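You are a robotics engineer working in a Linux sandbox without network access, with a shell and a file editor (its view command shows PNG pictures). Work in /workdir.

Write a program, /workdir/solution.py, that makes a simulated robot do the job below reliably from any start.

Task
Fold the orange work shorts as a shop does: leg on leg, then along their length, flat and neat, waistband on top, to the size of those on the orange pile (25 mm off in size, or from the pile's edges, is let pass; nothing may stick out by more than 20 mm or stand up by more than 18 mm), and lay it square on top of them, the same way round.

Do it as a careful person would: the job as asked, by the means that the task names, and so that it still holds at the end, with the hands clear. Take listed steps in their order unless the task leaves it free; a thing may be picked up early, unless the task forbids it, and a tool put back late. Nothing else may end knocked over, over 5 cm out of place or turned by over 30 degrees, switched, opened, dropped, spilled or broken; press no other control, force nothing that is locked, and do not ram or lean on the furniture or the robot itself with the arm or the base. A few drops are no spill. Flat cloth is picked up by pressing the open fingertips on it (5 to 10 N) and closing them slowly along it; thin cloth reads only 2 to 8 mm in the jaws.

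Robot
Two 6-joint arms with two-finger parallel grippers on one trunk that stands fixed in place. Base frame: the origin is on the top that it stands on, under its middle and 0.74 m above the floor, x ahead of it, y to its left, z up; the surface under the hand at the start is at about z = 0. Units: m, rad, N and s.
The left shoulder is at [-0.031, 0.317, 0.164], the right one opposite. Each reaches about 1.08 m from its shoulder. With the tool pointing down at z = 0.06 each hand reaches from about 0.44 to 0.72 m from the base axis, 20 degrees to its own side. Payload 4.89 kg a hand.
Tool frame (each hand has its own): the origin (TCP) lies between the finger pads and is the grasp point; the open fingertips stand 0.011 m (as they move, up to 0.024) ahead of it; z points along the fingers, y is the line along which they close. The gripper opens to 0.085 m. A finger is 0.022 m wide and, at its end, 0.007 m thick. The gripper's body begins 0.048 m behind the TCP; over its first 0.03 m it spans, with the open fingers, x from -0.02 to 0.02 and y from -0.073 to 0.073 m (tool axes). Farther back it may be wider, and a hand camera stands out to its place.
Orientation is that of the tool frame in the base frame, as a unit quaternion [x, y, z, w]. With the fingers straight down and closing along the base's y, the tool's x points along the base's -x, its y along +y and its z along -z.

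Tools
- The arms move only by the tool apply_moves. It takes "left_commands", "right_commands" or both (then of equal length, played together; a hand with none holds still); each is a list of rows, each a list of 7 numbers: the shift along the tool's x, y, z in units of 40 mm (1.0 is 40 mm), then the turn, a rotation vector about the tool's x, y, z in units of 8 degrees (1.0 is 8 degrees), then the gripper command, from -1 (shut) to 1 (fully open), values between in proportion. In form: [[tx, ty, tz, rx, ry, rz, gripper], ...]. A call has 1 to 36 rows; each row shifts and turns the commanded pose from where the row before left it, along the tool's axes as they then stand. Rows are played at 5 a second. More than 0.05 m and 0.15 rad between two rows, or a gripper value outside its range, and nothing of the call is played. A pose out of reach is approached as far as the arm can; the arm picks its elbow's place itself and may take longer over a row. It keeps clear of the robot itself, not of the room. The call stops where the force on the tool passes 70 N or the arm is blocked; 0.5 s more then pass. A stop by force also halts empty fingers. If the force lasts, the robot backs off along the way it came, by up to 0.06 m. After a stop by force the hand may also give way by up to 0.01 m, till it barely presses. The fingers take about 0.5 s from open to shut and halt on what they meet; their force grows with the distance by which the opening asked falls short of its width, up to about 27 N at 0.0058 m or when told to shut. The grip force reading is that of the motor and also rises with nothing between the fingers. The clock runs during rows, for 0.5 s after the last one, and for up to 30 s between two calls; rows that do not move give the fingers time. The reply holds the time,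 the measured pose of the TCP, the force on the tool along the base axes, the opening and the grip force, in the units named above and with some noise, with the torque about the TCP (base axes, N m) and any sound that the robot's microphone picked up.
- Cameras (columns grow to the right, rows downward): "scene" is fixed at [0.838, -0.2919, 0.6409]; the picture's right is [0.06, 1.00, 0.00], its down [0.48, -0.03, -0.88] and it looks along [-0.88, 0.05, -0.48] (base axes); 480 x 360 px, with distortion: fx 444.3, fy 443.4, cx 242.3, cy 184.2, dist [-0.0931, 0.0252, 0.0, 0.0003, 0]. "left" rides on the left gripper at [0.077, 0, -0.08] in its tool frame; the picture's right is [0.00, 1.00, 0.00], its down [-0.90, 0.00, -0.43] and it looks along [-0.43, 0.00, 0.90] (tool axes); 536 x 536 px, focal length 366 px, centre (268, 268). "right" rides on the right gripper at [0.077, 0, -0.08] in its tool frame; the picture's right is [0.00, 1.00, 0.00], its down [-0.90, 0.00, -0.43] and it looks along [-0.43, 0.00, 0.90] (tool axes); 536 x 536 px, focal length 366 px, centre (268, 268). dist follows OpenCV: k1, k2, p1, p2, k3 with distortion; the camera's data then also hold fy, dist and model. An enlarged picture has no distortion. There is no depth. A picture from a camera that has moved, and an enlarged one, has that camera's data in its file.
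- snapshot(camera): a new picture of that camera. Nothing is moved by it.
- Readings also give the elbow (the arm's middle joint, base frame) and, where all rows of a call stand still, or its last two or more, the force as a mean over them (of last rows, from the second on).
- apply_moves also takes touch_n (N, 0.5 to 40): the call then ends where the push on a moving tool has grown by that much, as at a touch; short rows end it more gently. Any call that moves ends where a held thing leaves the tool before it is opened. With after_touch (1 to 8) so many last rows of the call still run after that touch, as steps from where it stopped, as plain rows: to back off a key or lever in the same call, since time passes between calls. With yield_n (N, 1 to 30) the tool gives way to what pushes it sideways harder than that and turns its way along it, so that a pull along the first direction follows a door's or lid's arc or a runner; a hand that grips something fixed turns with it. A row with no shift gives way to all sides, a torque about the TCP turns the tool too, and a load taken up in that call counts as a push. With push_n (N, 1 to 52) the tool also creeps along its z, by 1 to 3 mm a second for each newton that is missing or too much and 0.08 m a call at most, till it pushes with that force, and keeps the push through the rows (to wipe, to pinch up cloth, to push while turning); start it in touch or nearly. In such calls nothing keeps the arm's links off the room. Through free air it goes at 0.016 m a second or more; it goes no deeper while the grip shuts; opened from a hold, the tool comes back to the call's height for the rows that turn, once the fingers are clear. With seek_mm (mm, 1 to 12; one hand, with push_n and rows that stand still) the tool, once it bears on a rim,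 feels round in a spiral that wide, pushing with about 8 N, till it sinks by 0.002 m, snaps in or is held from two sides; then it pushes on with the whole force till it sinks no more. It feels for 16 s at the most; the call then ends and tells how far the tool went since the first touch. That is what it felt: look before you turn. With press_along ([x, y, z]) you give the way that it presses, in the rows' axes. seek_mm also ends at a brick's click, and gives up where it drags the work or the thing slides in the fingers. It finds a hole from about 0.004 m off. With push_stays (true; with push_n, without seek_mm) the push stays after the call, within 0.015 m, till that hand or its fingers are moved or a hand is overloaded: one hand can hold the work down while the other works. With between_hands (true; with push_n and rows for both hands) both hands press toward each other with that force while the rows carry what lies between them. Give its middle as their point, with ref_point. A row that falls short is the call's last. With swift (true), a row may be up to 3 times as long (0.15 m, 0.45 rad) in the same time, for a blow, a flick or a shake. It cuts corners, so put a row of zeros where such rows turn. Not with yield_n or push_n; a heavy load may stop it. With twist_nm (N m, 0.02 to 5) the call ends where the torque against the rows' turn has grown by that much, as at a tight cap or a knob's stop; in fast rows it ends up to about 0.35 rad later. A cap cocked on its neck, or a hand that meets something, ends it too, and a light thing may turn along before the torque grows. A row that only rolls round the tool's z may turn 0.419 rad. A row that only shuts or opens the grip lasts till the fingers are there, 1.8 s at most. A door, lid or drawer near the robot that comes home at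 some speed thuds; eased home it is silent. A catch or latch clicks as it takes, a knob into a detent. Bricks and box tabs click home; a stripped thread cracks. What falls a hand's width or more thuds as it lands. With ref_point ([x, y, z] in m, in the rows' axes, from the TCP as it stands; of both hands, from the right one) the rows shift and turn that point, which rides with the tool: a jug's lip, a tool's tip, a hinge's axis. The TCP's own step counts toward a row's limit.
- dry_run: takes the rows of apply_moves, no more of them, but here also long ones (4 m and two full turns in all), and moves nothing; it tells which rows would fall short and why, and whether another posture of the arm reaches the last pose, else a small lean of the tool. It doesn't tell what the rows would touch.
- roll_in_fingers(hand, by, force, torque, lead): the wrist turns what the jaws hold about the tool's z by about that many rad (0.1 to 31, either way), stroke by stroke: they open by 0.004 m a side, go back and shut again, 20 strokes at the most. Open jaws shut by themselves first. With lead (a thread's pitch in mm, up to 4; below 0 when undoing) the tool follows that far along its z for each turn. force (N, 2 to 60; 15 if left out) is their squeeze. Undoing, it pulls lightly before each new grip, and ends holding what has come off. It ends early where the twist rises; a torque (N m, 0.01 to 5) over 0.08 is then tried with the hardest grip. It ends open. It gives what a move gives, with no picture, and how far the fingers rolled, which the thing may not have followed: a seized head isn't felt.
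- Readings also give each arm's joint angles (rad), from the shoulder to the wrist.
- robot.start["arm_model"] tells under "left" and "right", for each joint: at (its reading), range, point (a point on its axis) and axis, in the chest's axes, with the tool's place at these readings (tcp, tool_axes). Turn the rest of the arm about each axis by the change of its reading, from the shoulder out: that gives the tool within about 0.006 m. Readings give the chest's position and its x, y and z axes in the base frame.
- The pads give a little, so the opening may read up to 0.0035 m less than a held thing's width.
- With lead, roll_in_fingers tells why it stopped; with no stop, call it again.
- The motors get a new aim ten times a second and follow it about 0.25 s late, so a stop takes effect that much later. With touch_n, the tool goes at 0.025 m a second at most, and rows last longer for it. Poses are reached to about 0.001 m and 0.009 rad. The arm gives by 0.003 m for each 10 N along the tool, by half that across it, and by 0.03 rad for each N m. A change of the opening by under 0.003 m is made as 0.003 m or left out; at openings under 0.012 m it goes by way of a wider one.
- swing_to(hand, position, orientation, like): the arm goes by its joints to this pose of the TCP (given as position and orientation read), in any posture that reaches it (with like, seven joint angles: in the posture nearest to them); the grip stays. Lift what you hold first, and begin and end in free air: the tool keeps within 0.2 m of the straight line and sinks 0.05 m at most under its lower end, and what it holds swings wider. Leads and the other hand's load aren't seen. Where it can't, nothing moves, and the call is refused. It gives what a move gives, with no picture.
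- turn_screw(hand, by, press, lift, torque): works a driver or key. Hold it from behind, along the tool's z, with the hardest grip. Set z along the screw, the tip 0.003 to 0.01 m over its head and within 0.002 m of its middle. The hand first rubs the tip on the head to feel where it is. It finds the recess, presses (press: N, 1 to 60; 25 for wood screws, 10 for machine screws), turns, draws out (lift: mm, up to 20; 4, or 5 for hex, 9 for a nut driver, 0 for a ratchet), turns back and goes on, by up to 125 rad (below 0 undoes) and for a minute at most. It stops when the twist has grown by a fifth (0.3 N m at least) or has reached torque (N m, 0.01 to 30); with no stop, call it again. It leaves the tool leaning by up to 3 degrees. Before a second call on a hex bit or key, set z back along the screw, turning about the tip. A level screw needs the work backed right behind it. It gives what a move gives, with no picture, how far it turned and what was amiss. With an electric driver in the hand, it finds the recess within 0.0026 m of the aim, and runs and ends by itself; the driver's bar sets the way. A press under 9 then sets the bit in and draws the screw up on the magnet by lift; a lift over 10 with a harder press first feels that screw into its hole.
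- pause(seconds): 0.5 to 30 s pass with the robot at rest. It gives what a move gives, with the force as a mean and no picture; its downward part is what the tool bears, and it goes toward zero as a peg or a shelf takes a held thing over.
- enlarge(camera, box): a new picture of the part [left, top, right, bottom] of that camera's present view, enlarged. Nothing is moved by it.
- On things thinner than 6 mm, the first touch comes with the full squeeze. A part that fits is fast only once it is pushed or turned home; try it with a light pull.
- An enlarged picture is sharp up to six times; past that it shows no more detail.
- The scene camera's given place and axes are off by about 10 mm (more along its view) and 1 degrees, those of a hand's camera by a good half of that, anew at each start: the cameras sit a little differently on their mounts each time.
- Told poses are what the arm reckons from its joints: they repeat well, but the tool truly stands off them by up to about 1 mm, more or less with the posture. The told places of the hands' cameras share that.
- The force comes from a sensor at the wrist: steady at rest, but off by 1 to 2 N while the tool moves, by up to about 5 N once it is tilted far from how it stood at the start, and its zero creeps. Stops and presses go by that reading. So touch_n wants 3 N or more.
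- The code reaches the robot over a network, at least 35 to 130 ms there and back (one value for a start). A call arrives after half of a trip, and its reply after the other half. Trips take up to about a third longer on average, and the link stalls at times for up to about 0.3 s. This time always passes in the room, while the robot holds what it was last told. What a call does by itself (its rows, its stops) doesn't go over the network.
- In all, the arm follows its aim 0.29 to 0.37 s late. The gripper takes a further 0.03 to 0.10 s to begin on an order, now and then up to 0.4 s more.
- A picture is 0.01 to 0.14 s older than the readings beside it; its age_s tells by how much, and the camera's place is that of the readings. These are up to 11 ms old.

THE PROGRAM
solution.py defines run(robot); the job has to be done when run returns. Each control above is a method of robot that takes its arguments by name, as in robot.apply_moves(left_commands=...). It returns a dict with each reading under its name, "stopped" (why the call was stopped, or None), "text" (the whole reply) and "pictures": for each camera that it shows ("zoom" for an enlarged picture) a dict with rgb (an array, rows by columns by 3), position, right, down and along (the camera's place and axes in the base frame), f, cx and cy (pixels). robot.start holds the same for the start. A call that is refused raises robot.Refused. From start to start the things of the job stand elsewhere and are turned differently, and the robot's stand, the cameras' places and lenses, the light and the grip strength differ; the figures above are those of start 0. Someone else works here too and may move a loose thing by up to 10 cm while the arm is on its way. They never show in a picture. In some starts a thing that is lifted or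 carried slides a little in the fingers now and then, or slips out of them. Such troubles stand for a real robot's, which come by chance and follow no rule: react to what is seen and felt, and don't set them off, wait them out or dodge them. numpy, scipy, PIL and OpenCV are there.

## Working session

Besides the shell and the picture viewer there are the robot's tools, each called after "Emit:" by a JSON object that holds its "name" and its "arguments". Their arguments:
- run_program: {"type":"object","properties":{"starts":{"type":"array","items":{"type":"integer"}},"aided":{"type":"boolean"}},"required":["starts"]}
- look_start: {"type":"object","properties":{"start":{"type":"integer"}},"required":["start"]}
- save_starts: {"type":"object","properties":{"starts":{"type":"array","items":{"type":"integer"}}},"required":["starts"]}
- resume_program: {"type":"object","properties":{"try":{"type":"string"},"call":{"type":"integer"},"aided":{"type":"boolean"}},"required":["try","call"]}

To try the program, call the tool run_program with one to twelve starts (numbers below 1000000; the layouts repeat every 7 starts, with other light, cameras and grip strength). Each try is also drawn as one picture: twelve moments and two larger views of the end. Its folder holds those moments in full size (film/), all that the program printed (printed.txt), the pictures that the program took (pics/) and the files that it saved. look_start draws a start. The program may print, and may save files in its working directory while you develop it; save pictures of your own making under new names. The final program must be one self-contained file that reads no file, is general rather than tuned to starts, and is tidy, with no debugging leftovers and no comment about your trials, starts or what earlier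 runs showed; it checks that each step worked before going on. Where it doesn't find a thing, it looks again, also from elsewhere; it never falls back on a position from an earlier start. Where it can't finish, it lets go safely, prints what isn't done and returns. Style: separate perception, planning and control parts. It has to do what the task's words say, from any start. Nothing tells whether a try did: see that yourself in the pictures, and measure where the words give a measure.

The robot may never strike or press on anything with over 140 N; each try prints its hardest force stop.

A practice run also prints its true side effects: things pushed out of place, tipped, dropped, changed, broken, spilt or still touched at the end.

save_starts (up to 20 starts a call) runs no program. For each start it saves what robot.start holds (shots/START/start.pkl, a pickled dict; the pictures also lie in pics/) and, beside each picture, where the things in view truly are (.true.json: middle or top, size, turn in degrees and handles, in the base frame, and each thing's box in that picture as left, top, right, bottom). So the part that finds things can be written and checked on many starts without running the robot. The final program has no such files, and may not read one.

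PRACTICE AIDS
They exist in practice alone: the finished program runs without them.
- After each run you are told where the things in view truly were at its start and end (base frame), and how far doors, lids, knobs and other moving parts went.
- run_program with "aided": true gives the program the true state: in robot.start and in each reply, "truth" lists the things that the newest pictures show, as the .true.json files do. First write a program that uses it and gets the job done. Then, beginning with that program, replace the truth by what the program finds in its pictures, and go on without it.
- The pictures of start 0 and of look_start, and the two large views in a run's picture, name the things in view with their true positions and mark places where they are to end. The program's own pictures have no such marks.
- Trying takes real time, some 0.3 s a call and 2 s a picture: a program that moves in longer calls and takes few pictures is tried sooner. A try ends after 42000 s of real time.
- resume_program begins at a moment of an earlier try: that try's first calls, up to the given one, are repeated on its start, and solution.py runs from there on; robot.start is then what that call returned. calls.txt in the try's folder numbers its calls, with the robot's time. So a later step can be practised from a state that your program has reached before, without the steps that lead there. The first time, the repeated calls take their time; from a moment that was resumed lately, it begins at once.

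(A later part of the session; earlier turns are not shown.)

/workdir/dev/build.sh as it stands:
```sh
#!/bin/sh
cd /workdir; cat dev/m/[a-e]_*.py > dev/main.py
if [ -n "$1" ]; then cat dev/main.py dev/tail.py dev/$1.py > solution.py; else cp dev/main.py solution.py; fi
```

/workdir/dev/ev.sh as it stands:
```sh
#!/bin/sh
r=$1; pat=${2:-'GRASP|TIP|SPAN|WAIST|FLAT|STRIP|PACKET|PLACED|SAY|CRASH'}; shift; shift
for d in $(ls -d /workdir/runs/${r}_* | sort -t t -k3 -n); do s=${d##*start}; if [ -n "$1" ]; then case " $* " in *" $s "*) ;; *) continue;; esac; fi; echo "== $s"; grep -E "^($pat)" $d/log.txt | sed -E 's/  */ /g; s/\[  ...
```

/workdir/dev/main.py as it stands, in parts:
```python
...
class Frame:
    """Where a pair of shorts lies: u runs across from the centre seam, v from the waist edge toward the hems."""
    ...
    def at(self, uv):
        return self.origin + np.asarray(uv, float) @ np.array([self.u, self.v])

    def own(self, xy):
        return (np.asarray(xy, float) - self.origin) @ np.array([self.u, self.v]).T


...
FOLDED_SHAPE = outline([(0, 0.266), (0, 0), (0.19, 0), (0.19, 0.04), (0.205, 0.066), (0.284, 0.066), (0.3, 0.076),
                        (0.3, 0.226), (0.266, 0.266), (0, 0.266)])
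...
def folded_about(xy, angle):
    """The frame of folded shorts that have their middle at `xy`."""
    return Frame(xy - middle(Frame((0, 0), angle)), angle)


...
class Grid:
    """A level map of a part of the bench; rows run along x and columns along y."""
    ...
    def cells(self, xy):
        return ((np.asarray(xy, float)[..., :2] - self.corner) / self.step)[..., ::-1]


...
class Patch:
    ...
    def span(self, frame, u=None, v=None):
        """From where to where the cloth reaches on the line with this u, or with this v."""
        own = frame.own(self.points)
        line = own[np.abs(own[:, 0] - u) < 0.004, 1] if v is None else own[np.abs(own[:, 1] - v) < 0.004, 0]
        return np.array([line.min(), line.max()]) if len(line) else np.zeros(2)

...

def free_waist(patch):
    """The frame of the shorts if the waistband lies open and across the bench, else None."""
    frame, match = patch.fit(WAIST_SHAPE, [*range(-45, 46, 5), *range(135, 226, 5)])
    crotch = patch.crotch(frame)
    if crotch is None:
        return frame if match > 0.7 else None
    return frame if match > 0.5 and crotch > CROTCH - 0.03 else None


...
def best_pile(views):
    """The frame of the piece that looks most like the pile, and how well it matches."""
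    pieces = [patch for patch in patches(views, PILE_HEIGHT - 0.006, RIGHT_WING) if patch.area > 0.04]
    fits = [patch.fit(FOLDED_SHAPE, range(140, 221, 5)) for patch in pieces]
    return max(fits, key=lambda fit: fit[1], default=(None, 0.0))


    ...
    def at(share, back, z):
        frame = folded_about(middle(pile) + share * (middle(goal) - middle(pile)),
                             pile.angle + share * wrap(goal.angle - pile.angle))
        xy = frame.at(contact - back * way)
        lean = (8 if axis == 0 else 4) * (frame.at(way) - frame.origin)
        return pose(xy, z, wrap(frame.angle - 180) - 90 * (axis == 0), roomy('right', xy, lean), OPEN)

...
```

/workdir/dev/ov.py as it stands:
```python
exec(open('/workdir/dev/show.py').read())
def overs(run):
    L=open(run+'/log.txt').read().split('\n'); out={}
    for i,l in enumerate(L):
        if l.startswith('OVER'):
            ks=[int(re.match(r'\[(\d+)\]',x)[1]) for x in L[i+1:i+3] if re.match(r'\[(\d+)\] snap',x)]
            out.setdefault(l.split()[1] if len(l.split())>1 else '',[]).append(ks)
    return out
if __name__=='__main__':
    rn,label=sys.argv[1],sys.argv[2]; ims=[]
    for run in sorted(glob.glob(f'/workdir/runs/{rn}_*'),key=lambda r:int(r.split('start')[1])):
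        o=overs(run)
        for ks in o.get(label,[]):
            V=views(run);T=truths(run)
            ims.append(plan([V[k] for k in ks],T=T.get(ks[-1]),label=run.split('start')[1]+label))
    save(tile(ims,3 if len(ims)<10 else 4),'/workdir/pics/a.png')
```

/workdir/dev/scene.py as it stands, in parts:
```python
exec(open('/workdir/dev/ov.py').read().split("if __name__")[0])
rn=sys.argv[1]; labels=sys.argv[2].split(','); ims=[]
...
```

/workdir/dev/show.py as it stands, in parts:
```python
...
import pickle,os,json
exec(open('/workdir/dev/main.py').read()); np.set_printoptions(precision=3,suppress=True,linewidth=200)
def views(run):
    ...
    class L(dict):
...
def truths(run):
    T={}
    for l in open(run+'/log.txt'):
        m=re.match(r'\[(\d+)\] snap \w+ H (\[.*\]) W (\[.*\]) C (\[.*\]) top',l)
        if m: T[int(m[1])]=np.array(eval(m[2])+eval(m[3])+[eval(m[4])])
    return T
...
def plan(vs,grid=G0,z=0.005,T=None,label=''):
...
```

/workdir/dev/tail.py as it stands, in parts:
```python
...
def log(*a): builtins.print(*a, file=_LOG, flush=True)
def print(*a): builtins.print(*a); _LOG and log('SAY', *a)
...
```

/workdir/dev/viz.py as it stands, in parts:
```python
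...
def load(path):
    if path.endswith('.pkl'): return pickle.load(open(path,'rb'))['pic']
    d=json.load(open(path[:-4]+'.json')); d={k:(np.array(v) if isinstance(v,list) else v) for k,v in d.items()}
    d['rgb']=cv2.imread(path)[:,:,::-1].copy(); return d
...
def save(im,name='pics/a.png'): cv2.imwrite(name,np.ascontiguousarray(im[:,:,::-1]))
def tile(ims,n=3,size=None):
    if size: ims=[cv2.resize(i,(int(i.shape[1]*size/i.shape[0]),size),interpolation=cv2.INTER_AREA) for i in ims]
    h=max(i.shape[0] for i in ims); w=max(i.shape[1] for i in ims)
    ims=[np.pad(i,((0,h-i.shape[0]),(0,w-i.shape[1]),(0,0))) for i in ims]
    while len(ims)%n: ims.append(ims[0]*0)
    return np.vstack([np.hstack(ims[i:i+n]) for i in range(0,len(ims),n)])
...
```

```bash
cd /workdir; cat dev/show.py | head -60; cat > dev/bw.py <<'E'
exec(open('/workdir/dev/ov.py').read().split("if __name__")[0])
M={}; exec(open('/workdir/dev/main.py').read(),M)
label=sys.argv[1]
for rn in sys.argv[2:]:
  for run in sorted(glob.glob(f'/workdir/runs/{rn}_*'),key=lambda r:int(r.split('start')[1])):
    for ks in overs(run).get(label,[]):
        V=views(run);T=truths(run); vs=[]
        for k in ks:
            v=V[k]; w=M['View'].__new__(M['View']); w.__dict__.update(v.__dict__); vs.append(w)
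        p=M['patches'](vs,0.004)
        if not p: continue
        p=p[0]; F=M['free_waist'](p); t=np.array(T[ks[-1]]); wc=np.linalg.norm(t[2:4,:2]-t[4,:2],axis=1)
        if not F: print(run[-11:],'none',(wc*1000).round()); continue
        sp=[p.span(F,v=v) for v in (0.008,0.025,0.06,0.1,0.15)]; W=F.own(t[2:5,:2])
        print(run[-11:],'width',[int(1000*(s[1]-s[0])) for s in sp],'edge',[int(1000*p.span(F,u=u)[0]) for u in (-0.165,-0.14,0,0.14,0.165)],'WC',(wc*1000).round(),'W',(W*1000).round().ravel(),'z',(t[2:5,2]*1000).round())
E
sh dev/build.sh v18; python3 dev/bw.py HH 016 017 018
```

```text
import sys,glob,re; sys.path.insert(0,'/workdir/dev')
import os
if os.path.exists('/workdir/pics/a.png'): os.remove('/workdir/pics/a.png')
from viz import load,save,tile
import pickle,os,json
exec(open('/workdir/dev/main.py').read()); np.set_printoptions(precision=3,suppress=True,linewidth=200)
def views(run):
    try: E=pickle.load(open(run+'/errors.pkl','rb'))
    except Exception: E={h:np.zeros(6) for h in HANDS}
    out={}; hand='right'; gaps={}; g={h:OPEN for h in HANDS}
    if os.path.exists(run+'/log.txt'):
      for l in open(run+'/log.txt'):
        m=re.match(r'\[(\d+)\] t=.*?g([\d.]+) \|.*?g([\d.]+)',l)
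        if m: g=dict(left=float(m[2])/1000,right=float(m[3])/1000)
        m=re.match(r'\[(\d+)\] snap',l)
        if m: gaps[int(m[1])]=g
    calls=[int(l.split()[0]) for l in open(run+'/calls.txt') if l.split()[-1] in('snapshot','enlarge')]
    calls=iter(calls)
    for f in sorted(glob.glob(run+'/pics/*.png'),key=lambda f:int(os.path.basename(f).split('_')[0])):
        k,cam=os.path.basename(f)[:-4].split('_'); k=int(k)
        if k==0: continue
        k=next(calls)
        if cam=='scene': out[k]=(f,cam,'right'); continue
        out[k]=(f,cam,hand:=(cam if cam!='zoom' else hand))
    class L(dict):
        def __getitem__(s,k):
            f,cam,hand=dict.__getitem__(s,k); p=load(f); v=View(p,hand,gaps.get(k,{hand:OPEN})[hand]).corrected(E[hand]); v.cam=cam; return v
        def cam(s,k): return dict.__getitem__(s,k)[1]
    return L(out)
def truths(run):
    T={}
    for l in open(run+'/log.txt'):
        m=re.match(r'\[(\d+)\] snap \w+ H (\[.*\]) W (\[.*\]) C (\[.*\]) top',l)
        if m: T[int(m[1])]=np.array(eval(m[2])+eval(m[3])+[eval(m[4])])
    return T
G0=Grid(0.05,0.6,-0.42,0.42,0.002)
def plan(vs,grid=G0,z=0.005,T=None,label=''):
    acc=0;W=0
    for v in vs:
        d=np.hypot(grid.x-v.origin[0],grid.y-v.origin[1]); w=(grid.sample(v,(v.clear() if v.cam!='zoom' else np.ones((536,536),np.uint8))*255,z)==255)*np.exp(-d*40)*(v.focal/366)**4+1e-30
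        acc=acc+grid.sample(v,v.rgb,z)*w[...,None]; W=W+w
    im=np.ascontiguousarray((acc/W[...,None]).astype(np.uint8))
    for x in np.arange(-0.2,0.7,0.1):
        for y in np.arange(-1,0.7,0.1): cv2.circle(im,tuple(grid.cells((x,y)).round().astype(int)),1,(0,255,255) if abs(y)>0.01 else (255,255,255),-1)
    if T is not None:
        for p,n in zip(T,('H0','H1','W2','W3','C')):
            c=tuple(grid.cells(p).round().astype(int)); cv2.circle(im,c,2,(0,255,0),-1); cv2.putText(im,n+(f' {p[2]*100:.0f}' if p[2]>0.025 else ''),(c[0]+4,c[1]),0,0.4,(0,255,0),1)
    cv2.putText(im,label,(3,12),0,0.45,(255,255,0),1); return im
016_start72 width [360, 360, 387, 436, 482] edge [0, 1, 0, 0, 2] WC [185. 168.] W [-180.    3.  173.    7.    5.   -1.] z [ 7. 16.  1.]
016_start73 width [364, 366, 396, 440, 486] edge [0, 0, 0, 0, 0] WC [185. 178.] W [-183.    3.  180.    4.    2.   -1.] z [ 5. 15.  4.]
016_start73 none [184. 183.]
016_start74 width [362, 362, 390, 436, 482] edge [-1, -1, 0, 1, 1] WC [181. 177.] W [-180.    6.  178.    7.    1.   -0.] z [3. 8. 2.]
016_start75 width [362, 362, 386, 436, 483] edge [-1, -1, 0, 0, 2] WC [185. 177.] W [-182.    3.  180.    5.    3.   -2.] z [ 7. 17.  2.]
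016_start75 none [188. 179.]
016_start76 width [356, 354, 382, 432, 476] edge [-1, 0, -2, 0, 1] WC [178. 171.] W [-178.    5.  170.    8.   -0.   -4.] z [8. 5. 2.]
016_start77 width [358, 358, 382, 434, 482] edge [0, 1, 0, 3, 4] WC [178. 177.] W [-180.    4.  175.    8.   -2.   -1.] z [ 6. 17.  2.]
016_start78 width [362, 364, 386, 436, 484] edge [1, 0, -1, 1, 4] WC [181. 176.] W [-179.    4.  178.    8.    2.   -2.] z [6. 8. 2.]
016_start79 width [362, 362, 390, 438, 486] edge [-1, -1, 0, 4, 6] WC [184. 176.] W [-181.    6.  179.    6.    3.   -0.] z [ 6. 20.  3.]
016_start80 width [364, 364, 386, 436, 482] edge [1, 1, 0, 0, 2] WC [182. 177.] W [-181.    6.  178.    5.    1.   -2.] z [5. 7. 2.]
016_start80 none [192. 156.]
016_start81 width [346, 351, 364, 417, 467] edge [6, 1, -5, 0, 0] WC [181. 152.] W [-169.   11.  161.   20.   11.   -4.] z [4. 1. 1.]
016_start82 none [139. 140.]
016_start82 none [117. 140.]
016_start83 width [368, 372, 400, 446, 490] edge [-1, 0, 0, 1, -1] WC [186. 181.] W [-187.    3.  180.    2.   -1.    1.] z [ 9. 11.  1.]
016_start83 none [152. 185.]
017_start84 width [368, 366, 387, 434, 477] edge [0, 1, 0, 0, 2] WC [185. 181.] W [-183.    4.  183.    7.    2.   -3.] z [5. 9. 2.]
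017_start85 width [374, 372, 386, 434, 484] edge [1, 0, -6, 2, 4] WC [183. 189.] W [-187.    5.  184.   10.   -4.   -5.] z [ 6. 16.  2.]
017_start86 width [362, 362, 388, 438, 484] edge [0, 1, 0, 4, 7] WC [182. 181.] W [-184.    6.  180.    8.   -1.    1.] z [ 3. 17.  2.]
017_start87 width [364, 366, 394, 442, 486] edge [0, 2, 0, 5, 5] WC [189. 174.] W [-185.    4.  178.    8.    4.   -2.] z [ 9. 21.  2.]
017_start87 width [308, 326, 382, 440, 482] edge [7, 1, 0, 4, 45] WC [133. 165.] W [ 125.   46. -164.    7.    1.   -2.] z [1. 7. 4.]
017_start88 width [368, 368, 398, 444, 486] edge [0, 0, 1, 3, 3] WC [191. 177.] W [-188.    3.  180.    7.    3.    1.] z [ 7. 19.  2.]
017_start89 width [362, 363, 376, 430, 477] edge [1, 1, -4, 1, 0] WC [185. 169.] W [-183.    7.  170.    4.    1.   -6.] z [2. 1. 2.]
017_start90 width [368, 366, 382, 428, 482] edge [1, 0, -2, 2, 4] WC [183. 185.] W [-181.    2.  186.   10.    2.   -5.] z [ 7. 17.  2.]
017_start91 width [362, 364, 394, 438, 482] edge [0, 1, 0, 1, 2] WC [184. 179.] W [-181.    5.  182.    9.    3.   -2.] z [11. 12.  2.]
017_start91 none [154. 125.]
017_start92 width [362, 362, 386, 434, 484] edge [-1, 1, 0, 0, 0] WC [178. 177.] W [-179.    3.  176.    2.   -1.   -2.] z [8. 6. 2.]
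017_start93 width [368, 370, 380, 430, 480] edge [5, 1, -7, 1, 2] WC [183. 186.] W [-185.    6.  183.   10.   -2.   -9.] z [4. 8. 2.]
017_start94 none [125. 101.]
017_start94 none [119. 121.]
017_start94 width [364, 365, 382, 424, 469] edge [2, 3, -3, 1, 3] WC [183. 184.] W [-182.   -0.  184.   12.    1.   -2.] z [ 3. 12.  8.]
017_start95 none [161. 179.]
017_start95 width [352, 356, 394, 440, 486] edge [0, 0, 0, 0, 1] WC [191. 167.] W [-185.    3.  173.    1.    6.   -1.] z [ 4. 20.  2.]
018_start96 width [340, 348, 376, 434, 484] edge [-1, 1, -2, 0, 24] WC [190. 133.] W [-187.    7.  133.   28.    3.   -1.] z [8. 1. 2.]
018_start96 width [341, 361, 398, 447, 489] edge [14, 6, 0, 2, 4] WC [186. 155.] W [ 181.    1. -155.   40.   -5.    1.] z [11. 12.  2.]
018_start97 width [368, 368, 392, 440, 484] edge [0, 0, 0, 1, 0] WC [187. 178.] W [-187.    4.  178.    7.   -0.   -2.] z [ 7. 10.  1.]
018_start97 none [135. 172.]
018_start97 none [186.  81.]
018_start98 width [366, 368, 390, 440, 488] edge [1, 1, -1, 1, 2] WC [179. 183.] W [-180.    5.  182.    8.   -1.   -3.] z [ 7. 10.  1.]
018_start99 none [143. 115.]
18_start100 width [363, 368, 369, 417, 471] edge [2, 0, -3, 1, 7] WC [182. 185.] W [-186.    6.  180.   12.   -4.   -6.] z [5. 8. 1.]
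18_start101 width [288, 302, 384, 438, 484] edge [51, 38, -1, 1, 2] WC [164. 181.] W [-137.   91.  179.    6.   -1.   -2.] z [ 2. 11.  2.]
18_start102 width [368, 370, 392, 442, 488] edge [0, 0, 0, 1, 4] WC [189. 180.] W [-186.    2.  183.    6.    3.   -2.] z [ 9. 13.  2.]
18_start103 width [368, 370, 392, 438, 484] edge [0, 1, 0, 4, 4] WC [188. 181.] W [-187.    4.  182.    8.    1.   -2.] z [ 7. 15.  1.]
18_start103 width [365, 367, 395, 437, 483] edge [5, 9, -1, 0, 1] WC [184. 176.] W [ 185.    3. -175.    3.    1.   -2.] z [22.  9.  2.]
18_start104 none [166. 123.]
18_start104 width [346, 347, 381, 428, 480] edge [-7, -4, 2, -1, -2] WC [189. 138.] W [ 180.   -2. -146.   -4.   -8.    4.] z [15.  2.  2.]
18_start105 width [364, 366, 386, 434, 482] edge [1, 1, 0, 5, 5] WC [185. 179.] W [-183.    5.  181.   10.    2.   -1.] z [ 5. 11.  2.]
18_start105 width [352, 358, 396, 440, 484] edge [0, 5, -2, 1, 3] WC [180. 168.] W [ 179.    4. -169.    2.   -1.   -1.] z [19. 18.  4.]
18_start106 width [372, 372, 392, 438, 482] edge [-1, 1, 0, 0, 1] WC [189. 181.] W [-186.    3.  184.    8.    3.   -2.] z [9. 9. 2.]
18_start107 width [362, 360, 381, 430, 479] edge [1, 1, -3, 0, 0] WC [182. 178.] W [-182.    6.  178.    6.   -0.   -5.] z [2. 7. 1.]
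18_start107 none [ 95. 161.]
18_start107 width [254, 294, 388, 448, 494] edge [17, -3, 1, 30, 47] WC [146. 146.] W [ 144.   87. -134.   23.   -2.   88.] z [1. 6. 2.]
```

```bash
cd /workdir; ls start0 start0/pics shots | head -30; python3 - <<'E'
import json,glob
for f in glob.glob('/workdir/shots/0/pics/*.true.json'):
    print(f); print(json.dumps(json.load(open(f)))[:2500])
E
grep END runs/018_start100/log.txt; tail -20 runs/018_start100/printed.txt
```

```text
shots:
0
1
10
11
12
13
2
3
4
5
6
7
8
9

start0:
pics

start0/pics:
000_left.json
000_left.png
000_right.json
000_right.png
000_scene.json
000_scene.png
/workdir/shots/0/pics/000_scene.true.json
{"time_s": 0.0, "things": [{"name": "orange work shorts", "centre": [0.077, -0.173, 0.03], "corners": [[0.24, -0.182, 0.008], [0.088, -0.043, 0.066], [-0.082, -0.126, 0.011], [0.129, -0.305, 0.026]], "top_z": 0.094, "own_corners": [[0.02, -0.175, 0.001], [0.109, -0.068, 0.002], [0.053, -0.143, 0.029], [0.187, -0.122, 0.002]], "lies_open": 0.22, "neck": [0.156, -0.108, 0.002], "box": [213, 229, 335, 327]}, {"name": "folded orange shorts", "centre": [0.207, -0.688, 0.024], "size": [0.317, 0.278, 0.016], "yaw": -84.0, "tilt": 0, "foot_top_z": [0.016, 0.032], "box": [-7, 262, 104, 371]}, {"name": "folded orange shorts", "centre": [0.19, -0.699, 0.008], "size": [0.317, 0.278, 0.016], "yaw": -86.0, "tilt": 0, "foot_top_z": [-0.003, 0.018], "box": [67, 270, 105, 371]}]}
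/workdir/shots/0/pics/000_right.true.json
{"time_s": 0.0, "things": [{"name": "orange work shorts", "centre": [0.077, -0.173, 0.03], "corners": [[0.24, -0.182, 0.008], [0.088, -0.043, 0.066], [-0.082, -0.126, 0.011], [0.129, -0.305, 0.026]], "top_z": 0.094, "own_corners": [[0.02, -0.175, 0.001], [0.109, -0.068, 0.002], [0.053, -0.143, 0.029], [0.187, -0.122, 0.002]], "lies_open": 0.22, "neck": [0.156, -0.108, 0.002]}, {"name": "folded orange shorts", "centre": [0.207, -0.688, 0.024], "size": [0.317, 0.278, 0.016], "yaw": -84.0, "tilt": 0, "foot_top_z": [0.016, 0.032], "box": [0, 0, 223, 130]}, {"name": "folded orange shorts", "centre": [0.19, -0.699, 0.008], "size": [0.317, 0.278, 0.016], "yaw": -86.0, "tilt": 0, "foot_top_z": [-0.003, 0.018]}]}
/workdir/shots/0/pics/000_left.true.json
{"time_s": 0.0, "things": [{"name": "orange work shorts", "centre": [0.077, -0.173, 0.03], "corners": [[0.24, -0.182, 0.008], [0.088, -0.043, 0.066], [-0.082, -0.126, 0.011], [0.129, -0.305, 0.026]], "top_z": 0.094, "own_corners": [[0.02, -0.175, 0.001], [0.109, -0.068, 0.002], [0.053, -0.143, 0.029], [0.187, -0.122, 0.002]], "lies_open": 0.22, "neck": [0.156, -0.108, 0.002], "box": [115, 0, 128, 6]}, {"name": "folded orange shorts", "centre": [0.207, -0.688, 0.024], "size": [0.317, 0.278, 0.016], "yaw": -84.0, "tilt": 0, "foot_top_z": [0.016, 0.032]}, {"name": "folded orange shorts", "centre": [0.19, -0.699, 0.008], "size": [0.317, 0.278, 0.016], "yaw": -86.0, "tilt": 0, "foot_top_z": [-0.003, 0.018]}]}
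END {'name': 'orange work shorts', 'centre': [0.325, -0.178, 0.041], 'corners': [[0.415, -0.334, 0.047], [0.476, -0.044, 0.043], [0.205, -0.055, 0.038], [0.218, -0.323, 0.046]], 'top_z': 0.059, 'own_corners': [[0.367, -0.322, 0.036], [0.415, -0.334, 0.047], [0.476, -0.216, 0.038], [0.468, -0.227, 0.044]], 'lies_open': 0.31, 'neck': [0.476, -0.044, 0.043]} {'name': 'folded orange shorts', 'centre': [0.356, -0.193, 0.024], 'size': [0.317, 0.278, 0.016], 'yaw': -88.0, 'tilt': 0, 'foot_top_z': [0.016, 0.032]}
The shorts lie folded on the pile.
```

```bash
cd /workdir; cat > dev/pilev.py <<'E'
exec(open('/workdir/dev/ov.py').read().split("if __name__")[0])
ims=[]
for s in sys.argv[2:]:
    run=f'/workdir/runs/{sys.argv[1]}_start{s}'; L=open(run+'/log.txt').read().split('\n'); V=views(run)
    i=[i for i,l in enumerate(L) if l.startswith('PILE')][-1]; k=int(re.match(r'\[(\d+)\]',L[i-1])[1]); print(L[i])
    c,yaw=eval(L[i][L[i].index('(['):]); g=Grid(c[0]-0.18,c[0]+0.18,c[1]-0.2,c[1]+0.2,0.0006)
    im=plan([V[k]],g,0.028,label=s); F=Frame(c[:2],180+yaw)
    box=F.at(np.array([(-1,-1),(1,-1),(1,1),(-1,1)])*(0.317/2,0.278/2)); cv2.polylines(im,[g.cells(box).round().astype(np.int32)],True,(0,255,0),1)
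    P=best_pile([V[k]])[0]; cv2.polylines(im,[g.cells(P.at(FOLDED_SHAPE)).round().astype(np.int32)],True,(0,255,255),1)
    print('box in my frame',P.own(box).ravel())
    ims.append(np.clip(im*1.3,0,255).astype(np.uint8))
save(tile(ims,3),'/workdir/pics/a.png')
E
python3 dev/pilev.py 018 98 100 102
```

```text
PILE [ 0.352 -0.208] 0.4 0.91 ([0.356, -0.208, 0.024], 1.0)
box in my frame [-0.006 -0.008  0.311 -0.011  0.313  0.267 -0.004  0.27 ]
PILE [ 0.352 -0.19 ] 0.7 0.93 ([0.356, -0.193, 0.024], 2.0)
box in my frame [-0.006 -0.006  0.311 -0.013  0.318  0.265  0.001  0.272]
PILE [ 0.354 -0.199] -0.7 0.95 ([0.358, -0.201, 0.024], 0.0)
box in my frame [-0.004 -0.007  0.313 -0.011  0.316  0.267 -0.001  0.27 ]
```

View /workdir/pics/a.png

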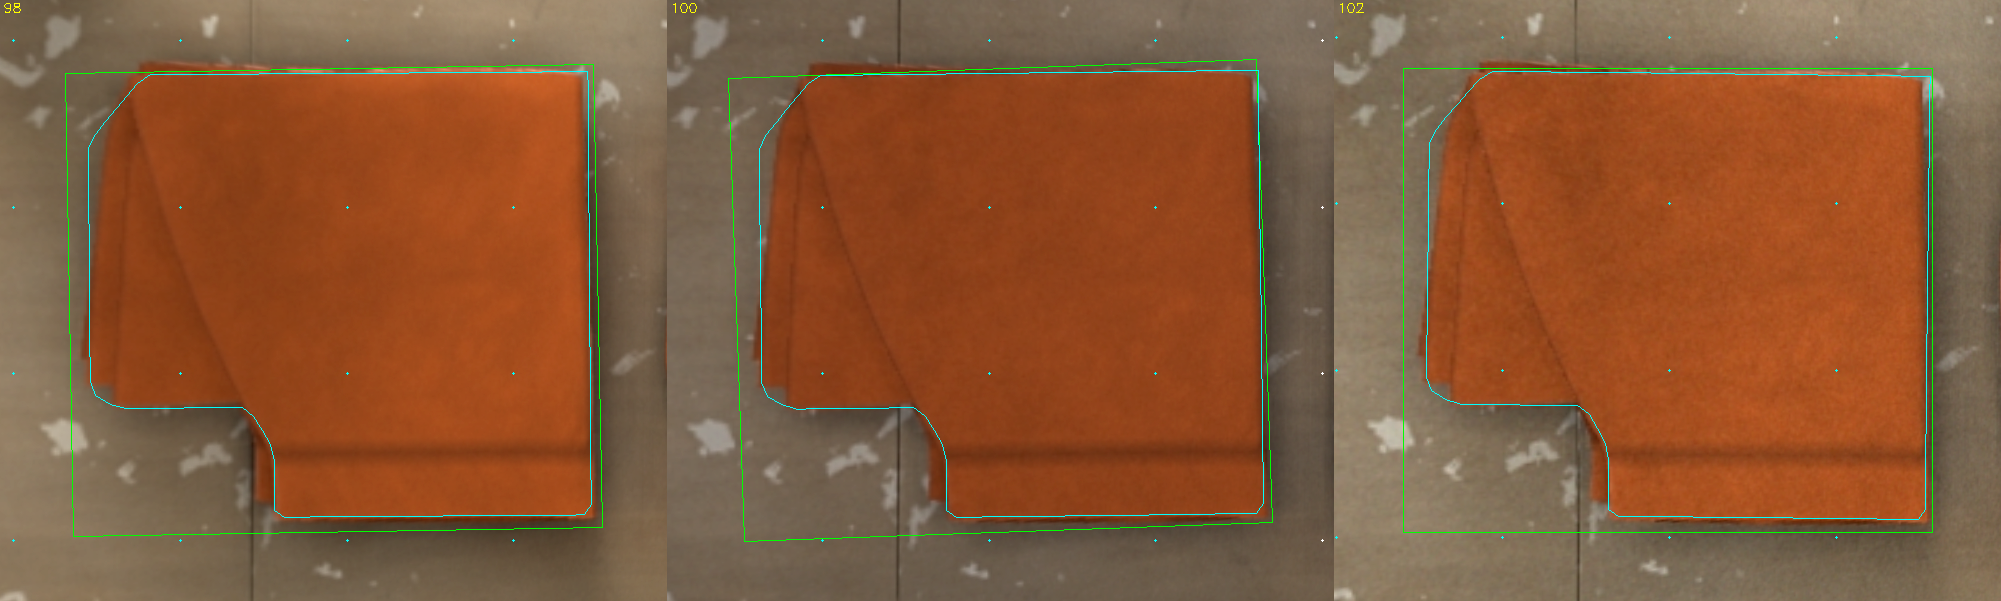

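```bash
cd /workdir; cat > dev/cal.py <<'E'
exec(open('/workdir/dev/ov.py').read().split("if __name__")[0])
def nums(s): return np.array(re.findall(r'-?\d+\.\d*(?:e-?\d+)?',s),float)
for rn in sys.argv[1:]:
  for run in sorted(glob.glob(f'/workdir/runs/{rn}_*'),key=lambda r:int(r.split('start')[1])):
    L=open(run+'/log.txt').read().split('\n')
    for i in [i for i,l in enumerate(L) if l.startswith('PLACED')]:
        p=[l for l in L[:i] if l.startswith('PACKET')][-1]; pl=[l for l in L[:i] if l.startswith('PILE')][-1]
        a=nums(p); S=Frame(a[:2],a[2]); b=nums(pl); P=folded_about(b[:2],180+b[2])
        mv=[l for l in L[:i] if re.match(r'\[\d+\] t=',l)]
        def pos(l): return np.array([nums(x)[:3] for x in re.findall(r'\| [lr] \[(.*?)\]',l)])
        g=S.own(pos(mv[-5])[:,:2]); e=P.own(pos(mv[-3])[:,:2]); before=a[7:17].reshape(5,2); after=nums(L[i])[5:15].reshape(5,2)
        print(run[-9:],'grip',g.ravel(),'hand shift',(e-g).ravel(),'H1,W2,C rel',((after-before)[[1,2,4]]-(e-g).mean(0)).ravel(),'bounds',a[3:7])
E
python3 dev/cal.py 017 018
```

```text
7_start84 grip [0.03  0.255 0.247 0.245] hand shift [-0.001 -0.005 -0.    -0.   ] H1,W2,C rel [ 0.011  0.015  0.038 -0.     0.018  0.011] bounds [-0.004 -0.003  0.3    0.275]
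7_start86 grip [0.031 0.262 0.259 0.266] hand shift [-0.011 -0.005 -0.014 -0.016] H1,W2,C rel [-0.22  -0.01  -0.021 -0.072 -0.026  0.026] bounds [-0.003 -0.008  0.322  0.283]
7_start89 grip [0.033 0.258 0.27  0.258] hand shift [-0.011 -0.005 -0.009 -0.012] H1,W2,C rel [ 0.008 -0.018  0.019 -0.066 -0.024  0.007] bounds [-0.004 -0.001  0.32   0.282]
7_start92 grip [0.031 0.243 0.248 0.24 ] hand shift [ 0.001  0.005 -0.     0.002] H1,W2,C rel [ 0.013  0.018  0.03  -0.035  0.006  0.013] bounds [-0.004 -0.004  0.299  0.269]
7_start93 grip [0.029 0.246 0.262 0.253] hand shift [-0.006  0.005 -0.011 -0.009] H1,W2,C rel [ 0.002  0.01  -0.012  0.011 -0.01   0.027] bounds [-0.002 -0.003  0.313  0.273]
8_start98 grip [0.027 0.25  0.233 0.248] hand shift [0.008 0.009 0.005 0.002] H1,W2,C rel [0.004 0.014 0.002 0.013 0.006 0.02 ] bounds [-0.002 -0.007  0.289  0.286]
_start100 grip [0.03  0.255 0.253 0.253] hand shift [ 0.004 -0.003  0.002 -0.01 ] H1,W2,C rel [-0.     0.014  0.004  0.014  0.007  0.018] bounds [-0.002 -0.005  0.298  0.273]
_start102 grip [0.029 0.259 0.258 0.253] hand shift [ 0.004 -0.003  0.002 -0.004] H1,W2,C rel [0.004 0.008 0.007 0.009 0.013 0.01 ] bounds [-0.003 -0.003  0.295  0.284]
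_start104 grip [0.029 0.263 0.248 0.246] hand shift [ 0.008 -0.008  0.004  0.001] H1,W2,C rel [0.017 0.026 0.023 0.026 0.024 0.003] bounds [-0.005 -0.005  0.288  0.279]
_start106 grip [0.03  0.256 0.252 0.247] hand shift [ 0.005 -0.002  0.004 -0.003] H1,W2,C rel [0.009 0.021 0.009 0.016 0.016 0.013] bounds [-0.002 -0.006  0.291  0.277]
```

```bash
cd /workdir; W=200 dev/ev.sh 018 'FLAT' 96 98 100 102 104 106 | grep -v inf; python3 dev/bw.py flat 018 | grep -E 'start(96|98|100|102|104|106)'
```

```text
== 96
FLAT [.097 -.022] -2.7 .08 lack [.036 -.001 .037 .005 .049 .002 .06 .001 .08 .002 .094 .002] crotch .277 top .039 Wz [.007 .018]
FLAT [.108 -.013] .6 .054 lack [.016 .005 .02 .004 .042 .004 .048 .003 .054 -.001 .06 .034] crotch .286 top .037 Wz [.013 .005]
FLAT [.098 .006] 1.3 .076 lack [.01 .034 .001 .027 .01 .052 .019 .061 .015 .076 .031 .079] crotch .281 top .034 Wz [.011 .004]
FLAT [.099 .008] 1.2 .071 lack [.008 .021 .001 .031 .011 .053 .019 .057 .017 .071 .042 .076] crotch .275 top .033 Wz [.015 .004]
== 98
FLAT [.102 -.012] .6 .016 lack [. -.008 .001 .007 .003 .009 .006 .014 .015 .016 .021 .014] crotch .284 top .034 Wz [.01 .008]
== 100
FLAT [.099 -.003] -.5 .01 lack [-. .005 . .004 .004 . .008 -. .01 .004 .006 .002] crotch .279 top .027 Wz [.007 .015]
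== 102
FLAT [.095 -.019] .0 .01 lack [.006 -.007 .001 .003 . .004 .006 .006 .01 .003 .05 .022] crotch .277 top .045 Wz [.01 .008]
== 104
FLAT [.109 .001] -.4 .023 lack [.001 .005 .002 .006 .003 .005 .006 -.002 .012 .005 .043 .029] crotch .263 top .03 Wz [.008 .01 ]
== 106
FLAT [.099 -.021] 1.5 .011 lack [.011 -.004 .003 .005 . .004 .003 .003 .009 .004 .035 .042] crotch .279 top .032 Wz [.008 .006]
018_start96 width [325, 336, 364, 406, 444] edge [6, 6, -2, 5, 31] WC [169. 132.] W [ 150.   13. -145.   34.  -18.   -3.] z [ 7. 18.  8.]
018_start96 width [336, 344, 384, 422, 460] edge [6, 2, -2, 1, 17] WC [179. 136.] W [ 155.    7. -155.   34.  -24.   -1.] z [13.  5.  8.]
018_start96 width [310, 320, 374, 422, 456] edge [9, 3, -2, 7, 47] WC [172. 129.] W [ 140.    5. -155.   35.  -32.   -3.] z [11.  4.  7.]
018_start96 width [330, 336, 388, 434, 450] edge [4, 2, -2, 4, 16] WC [170. 142.] W [ 149.   -0. -158.   36.  -21.   -5.] z [15.  4.  5.]
018_start98 width [366, 372, 388, 431, 474] edge [6, 6, 0, 0, 1] WC [173. 173.] W [ 176.    3. -170.    5.    3.   -0.] z [10.  8.  3.]
18_start100 width [356, 360, 398, 440, 482] edge [3, 0, 0, 3, 2] WC [168. 167.] W [ 164.    4. -171.    9.   -4.    0.] z [ 7. 15.  4.]
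18_start102 width [362, 366, 392, 438, 480] edge [0, 3, 0, 0, 3] WC [171. 169.] W [ 179.    3. -161.    3.    8.    0.] z [10.  8.  5.]
18_start104 width [351, 358, 389, 431, 475] edge [-7, -3, 2, -17, -15] WC [160. 155.] W [-171.   -8.  142.   -2.  -12.   12.] z [ 8. 10.  5.]
18_start106 width [352, 358, 388, 434, 476] edge [4, 6, -1, 0, 1] WC [166. 169.] W [ 173.   10. -162.    5.    7.   -2.] z [8. 6. 6.]
```

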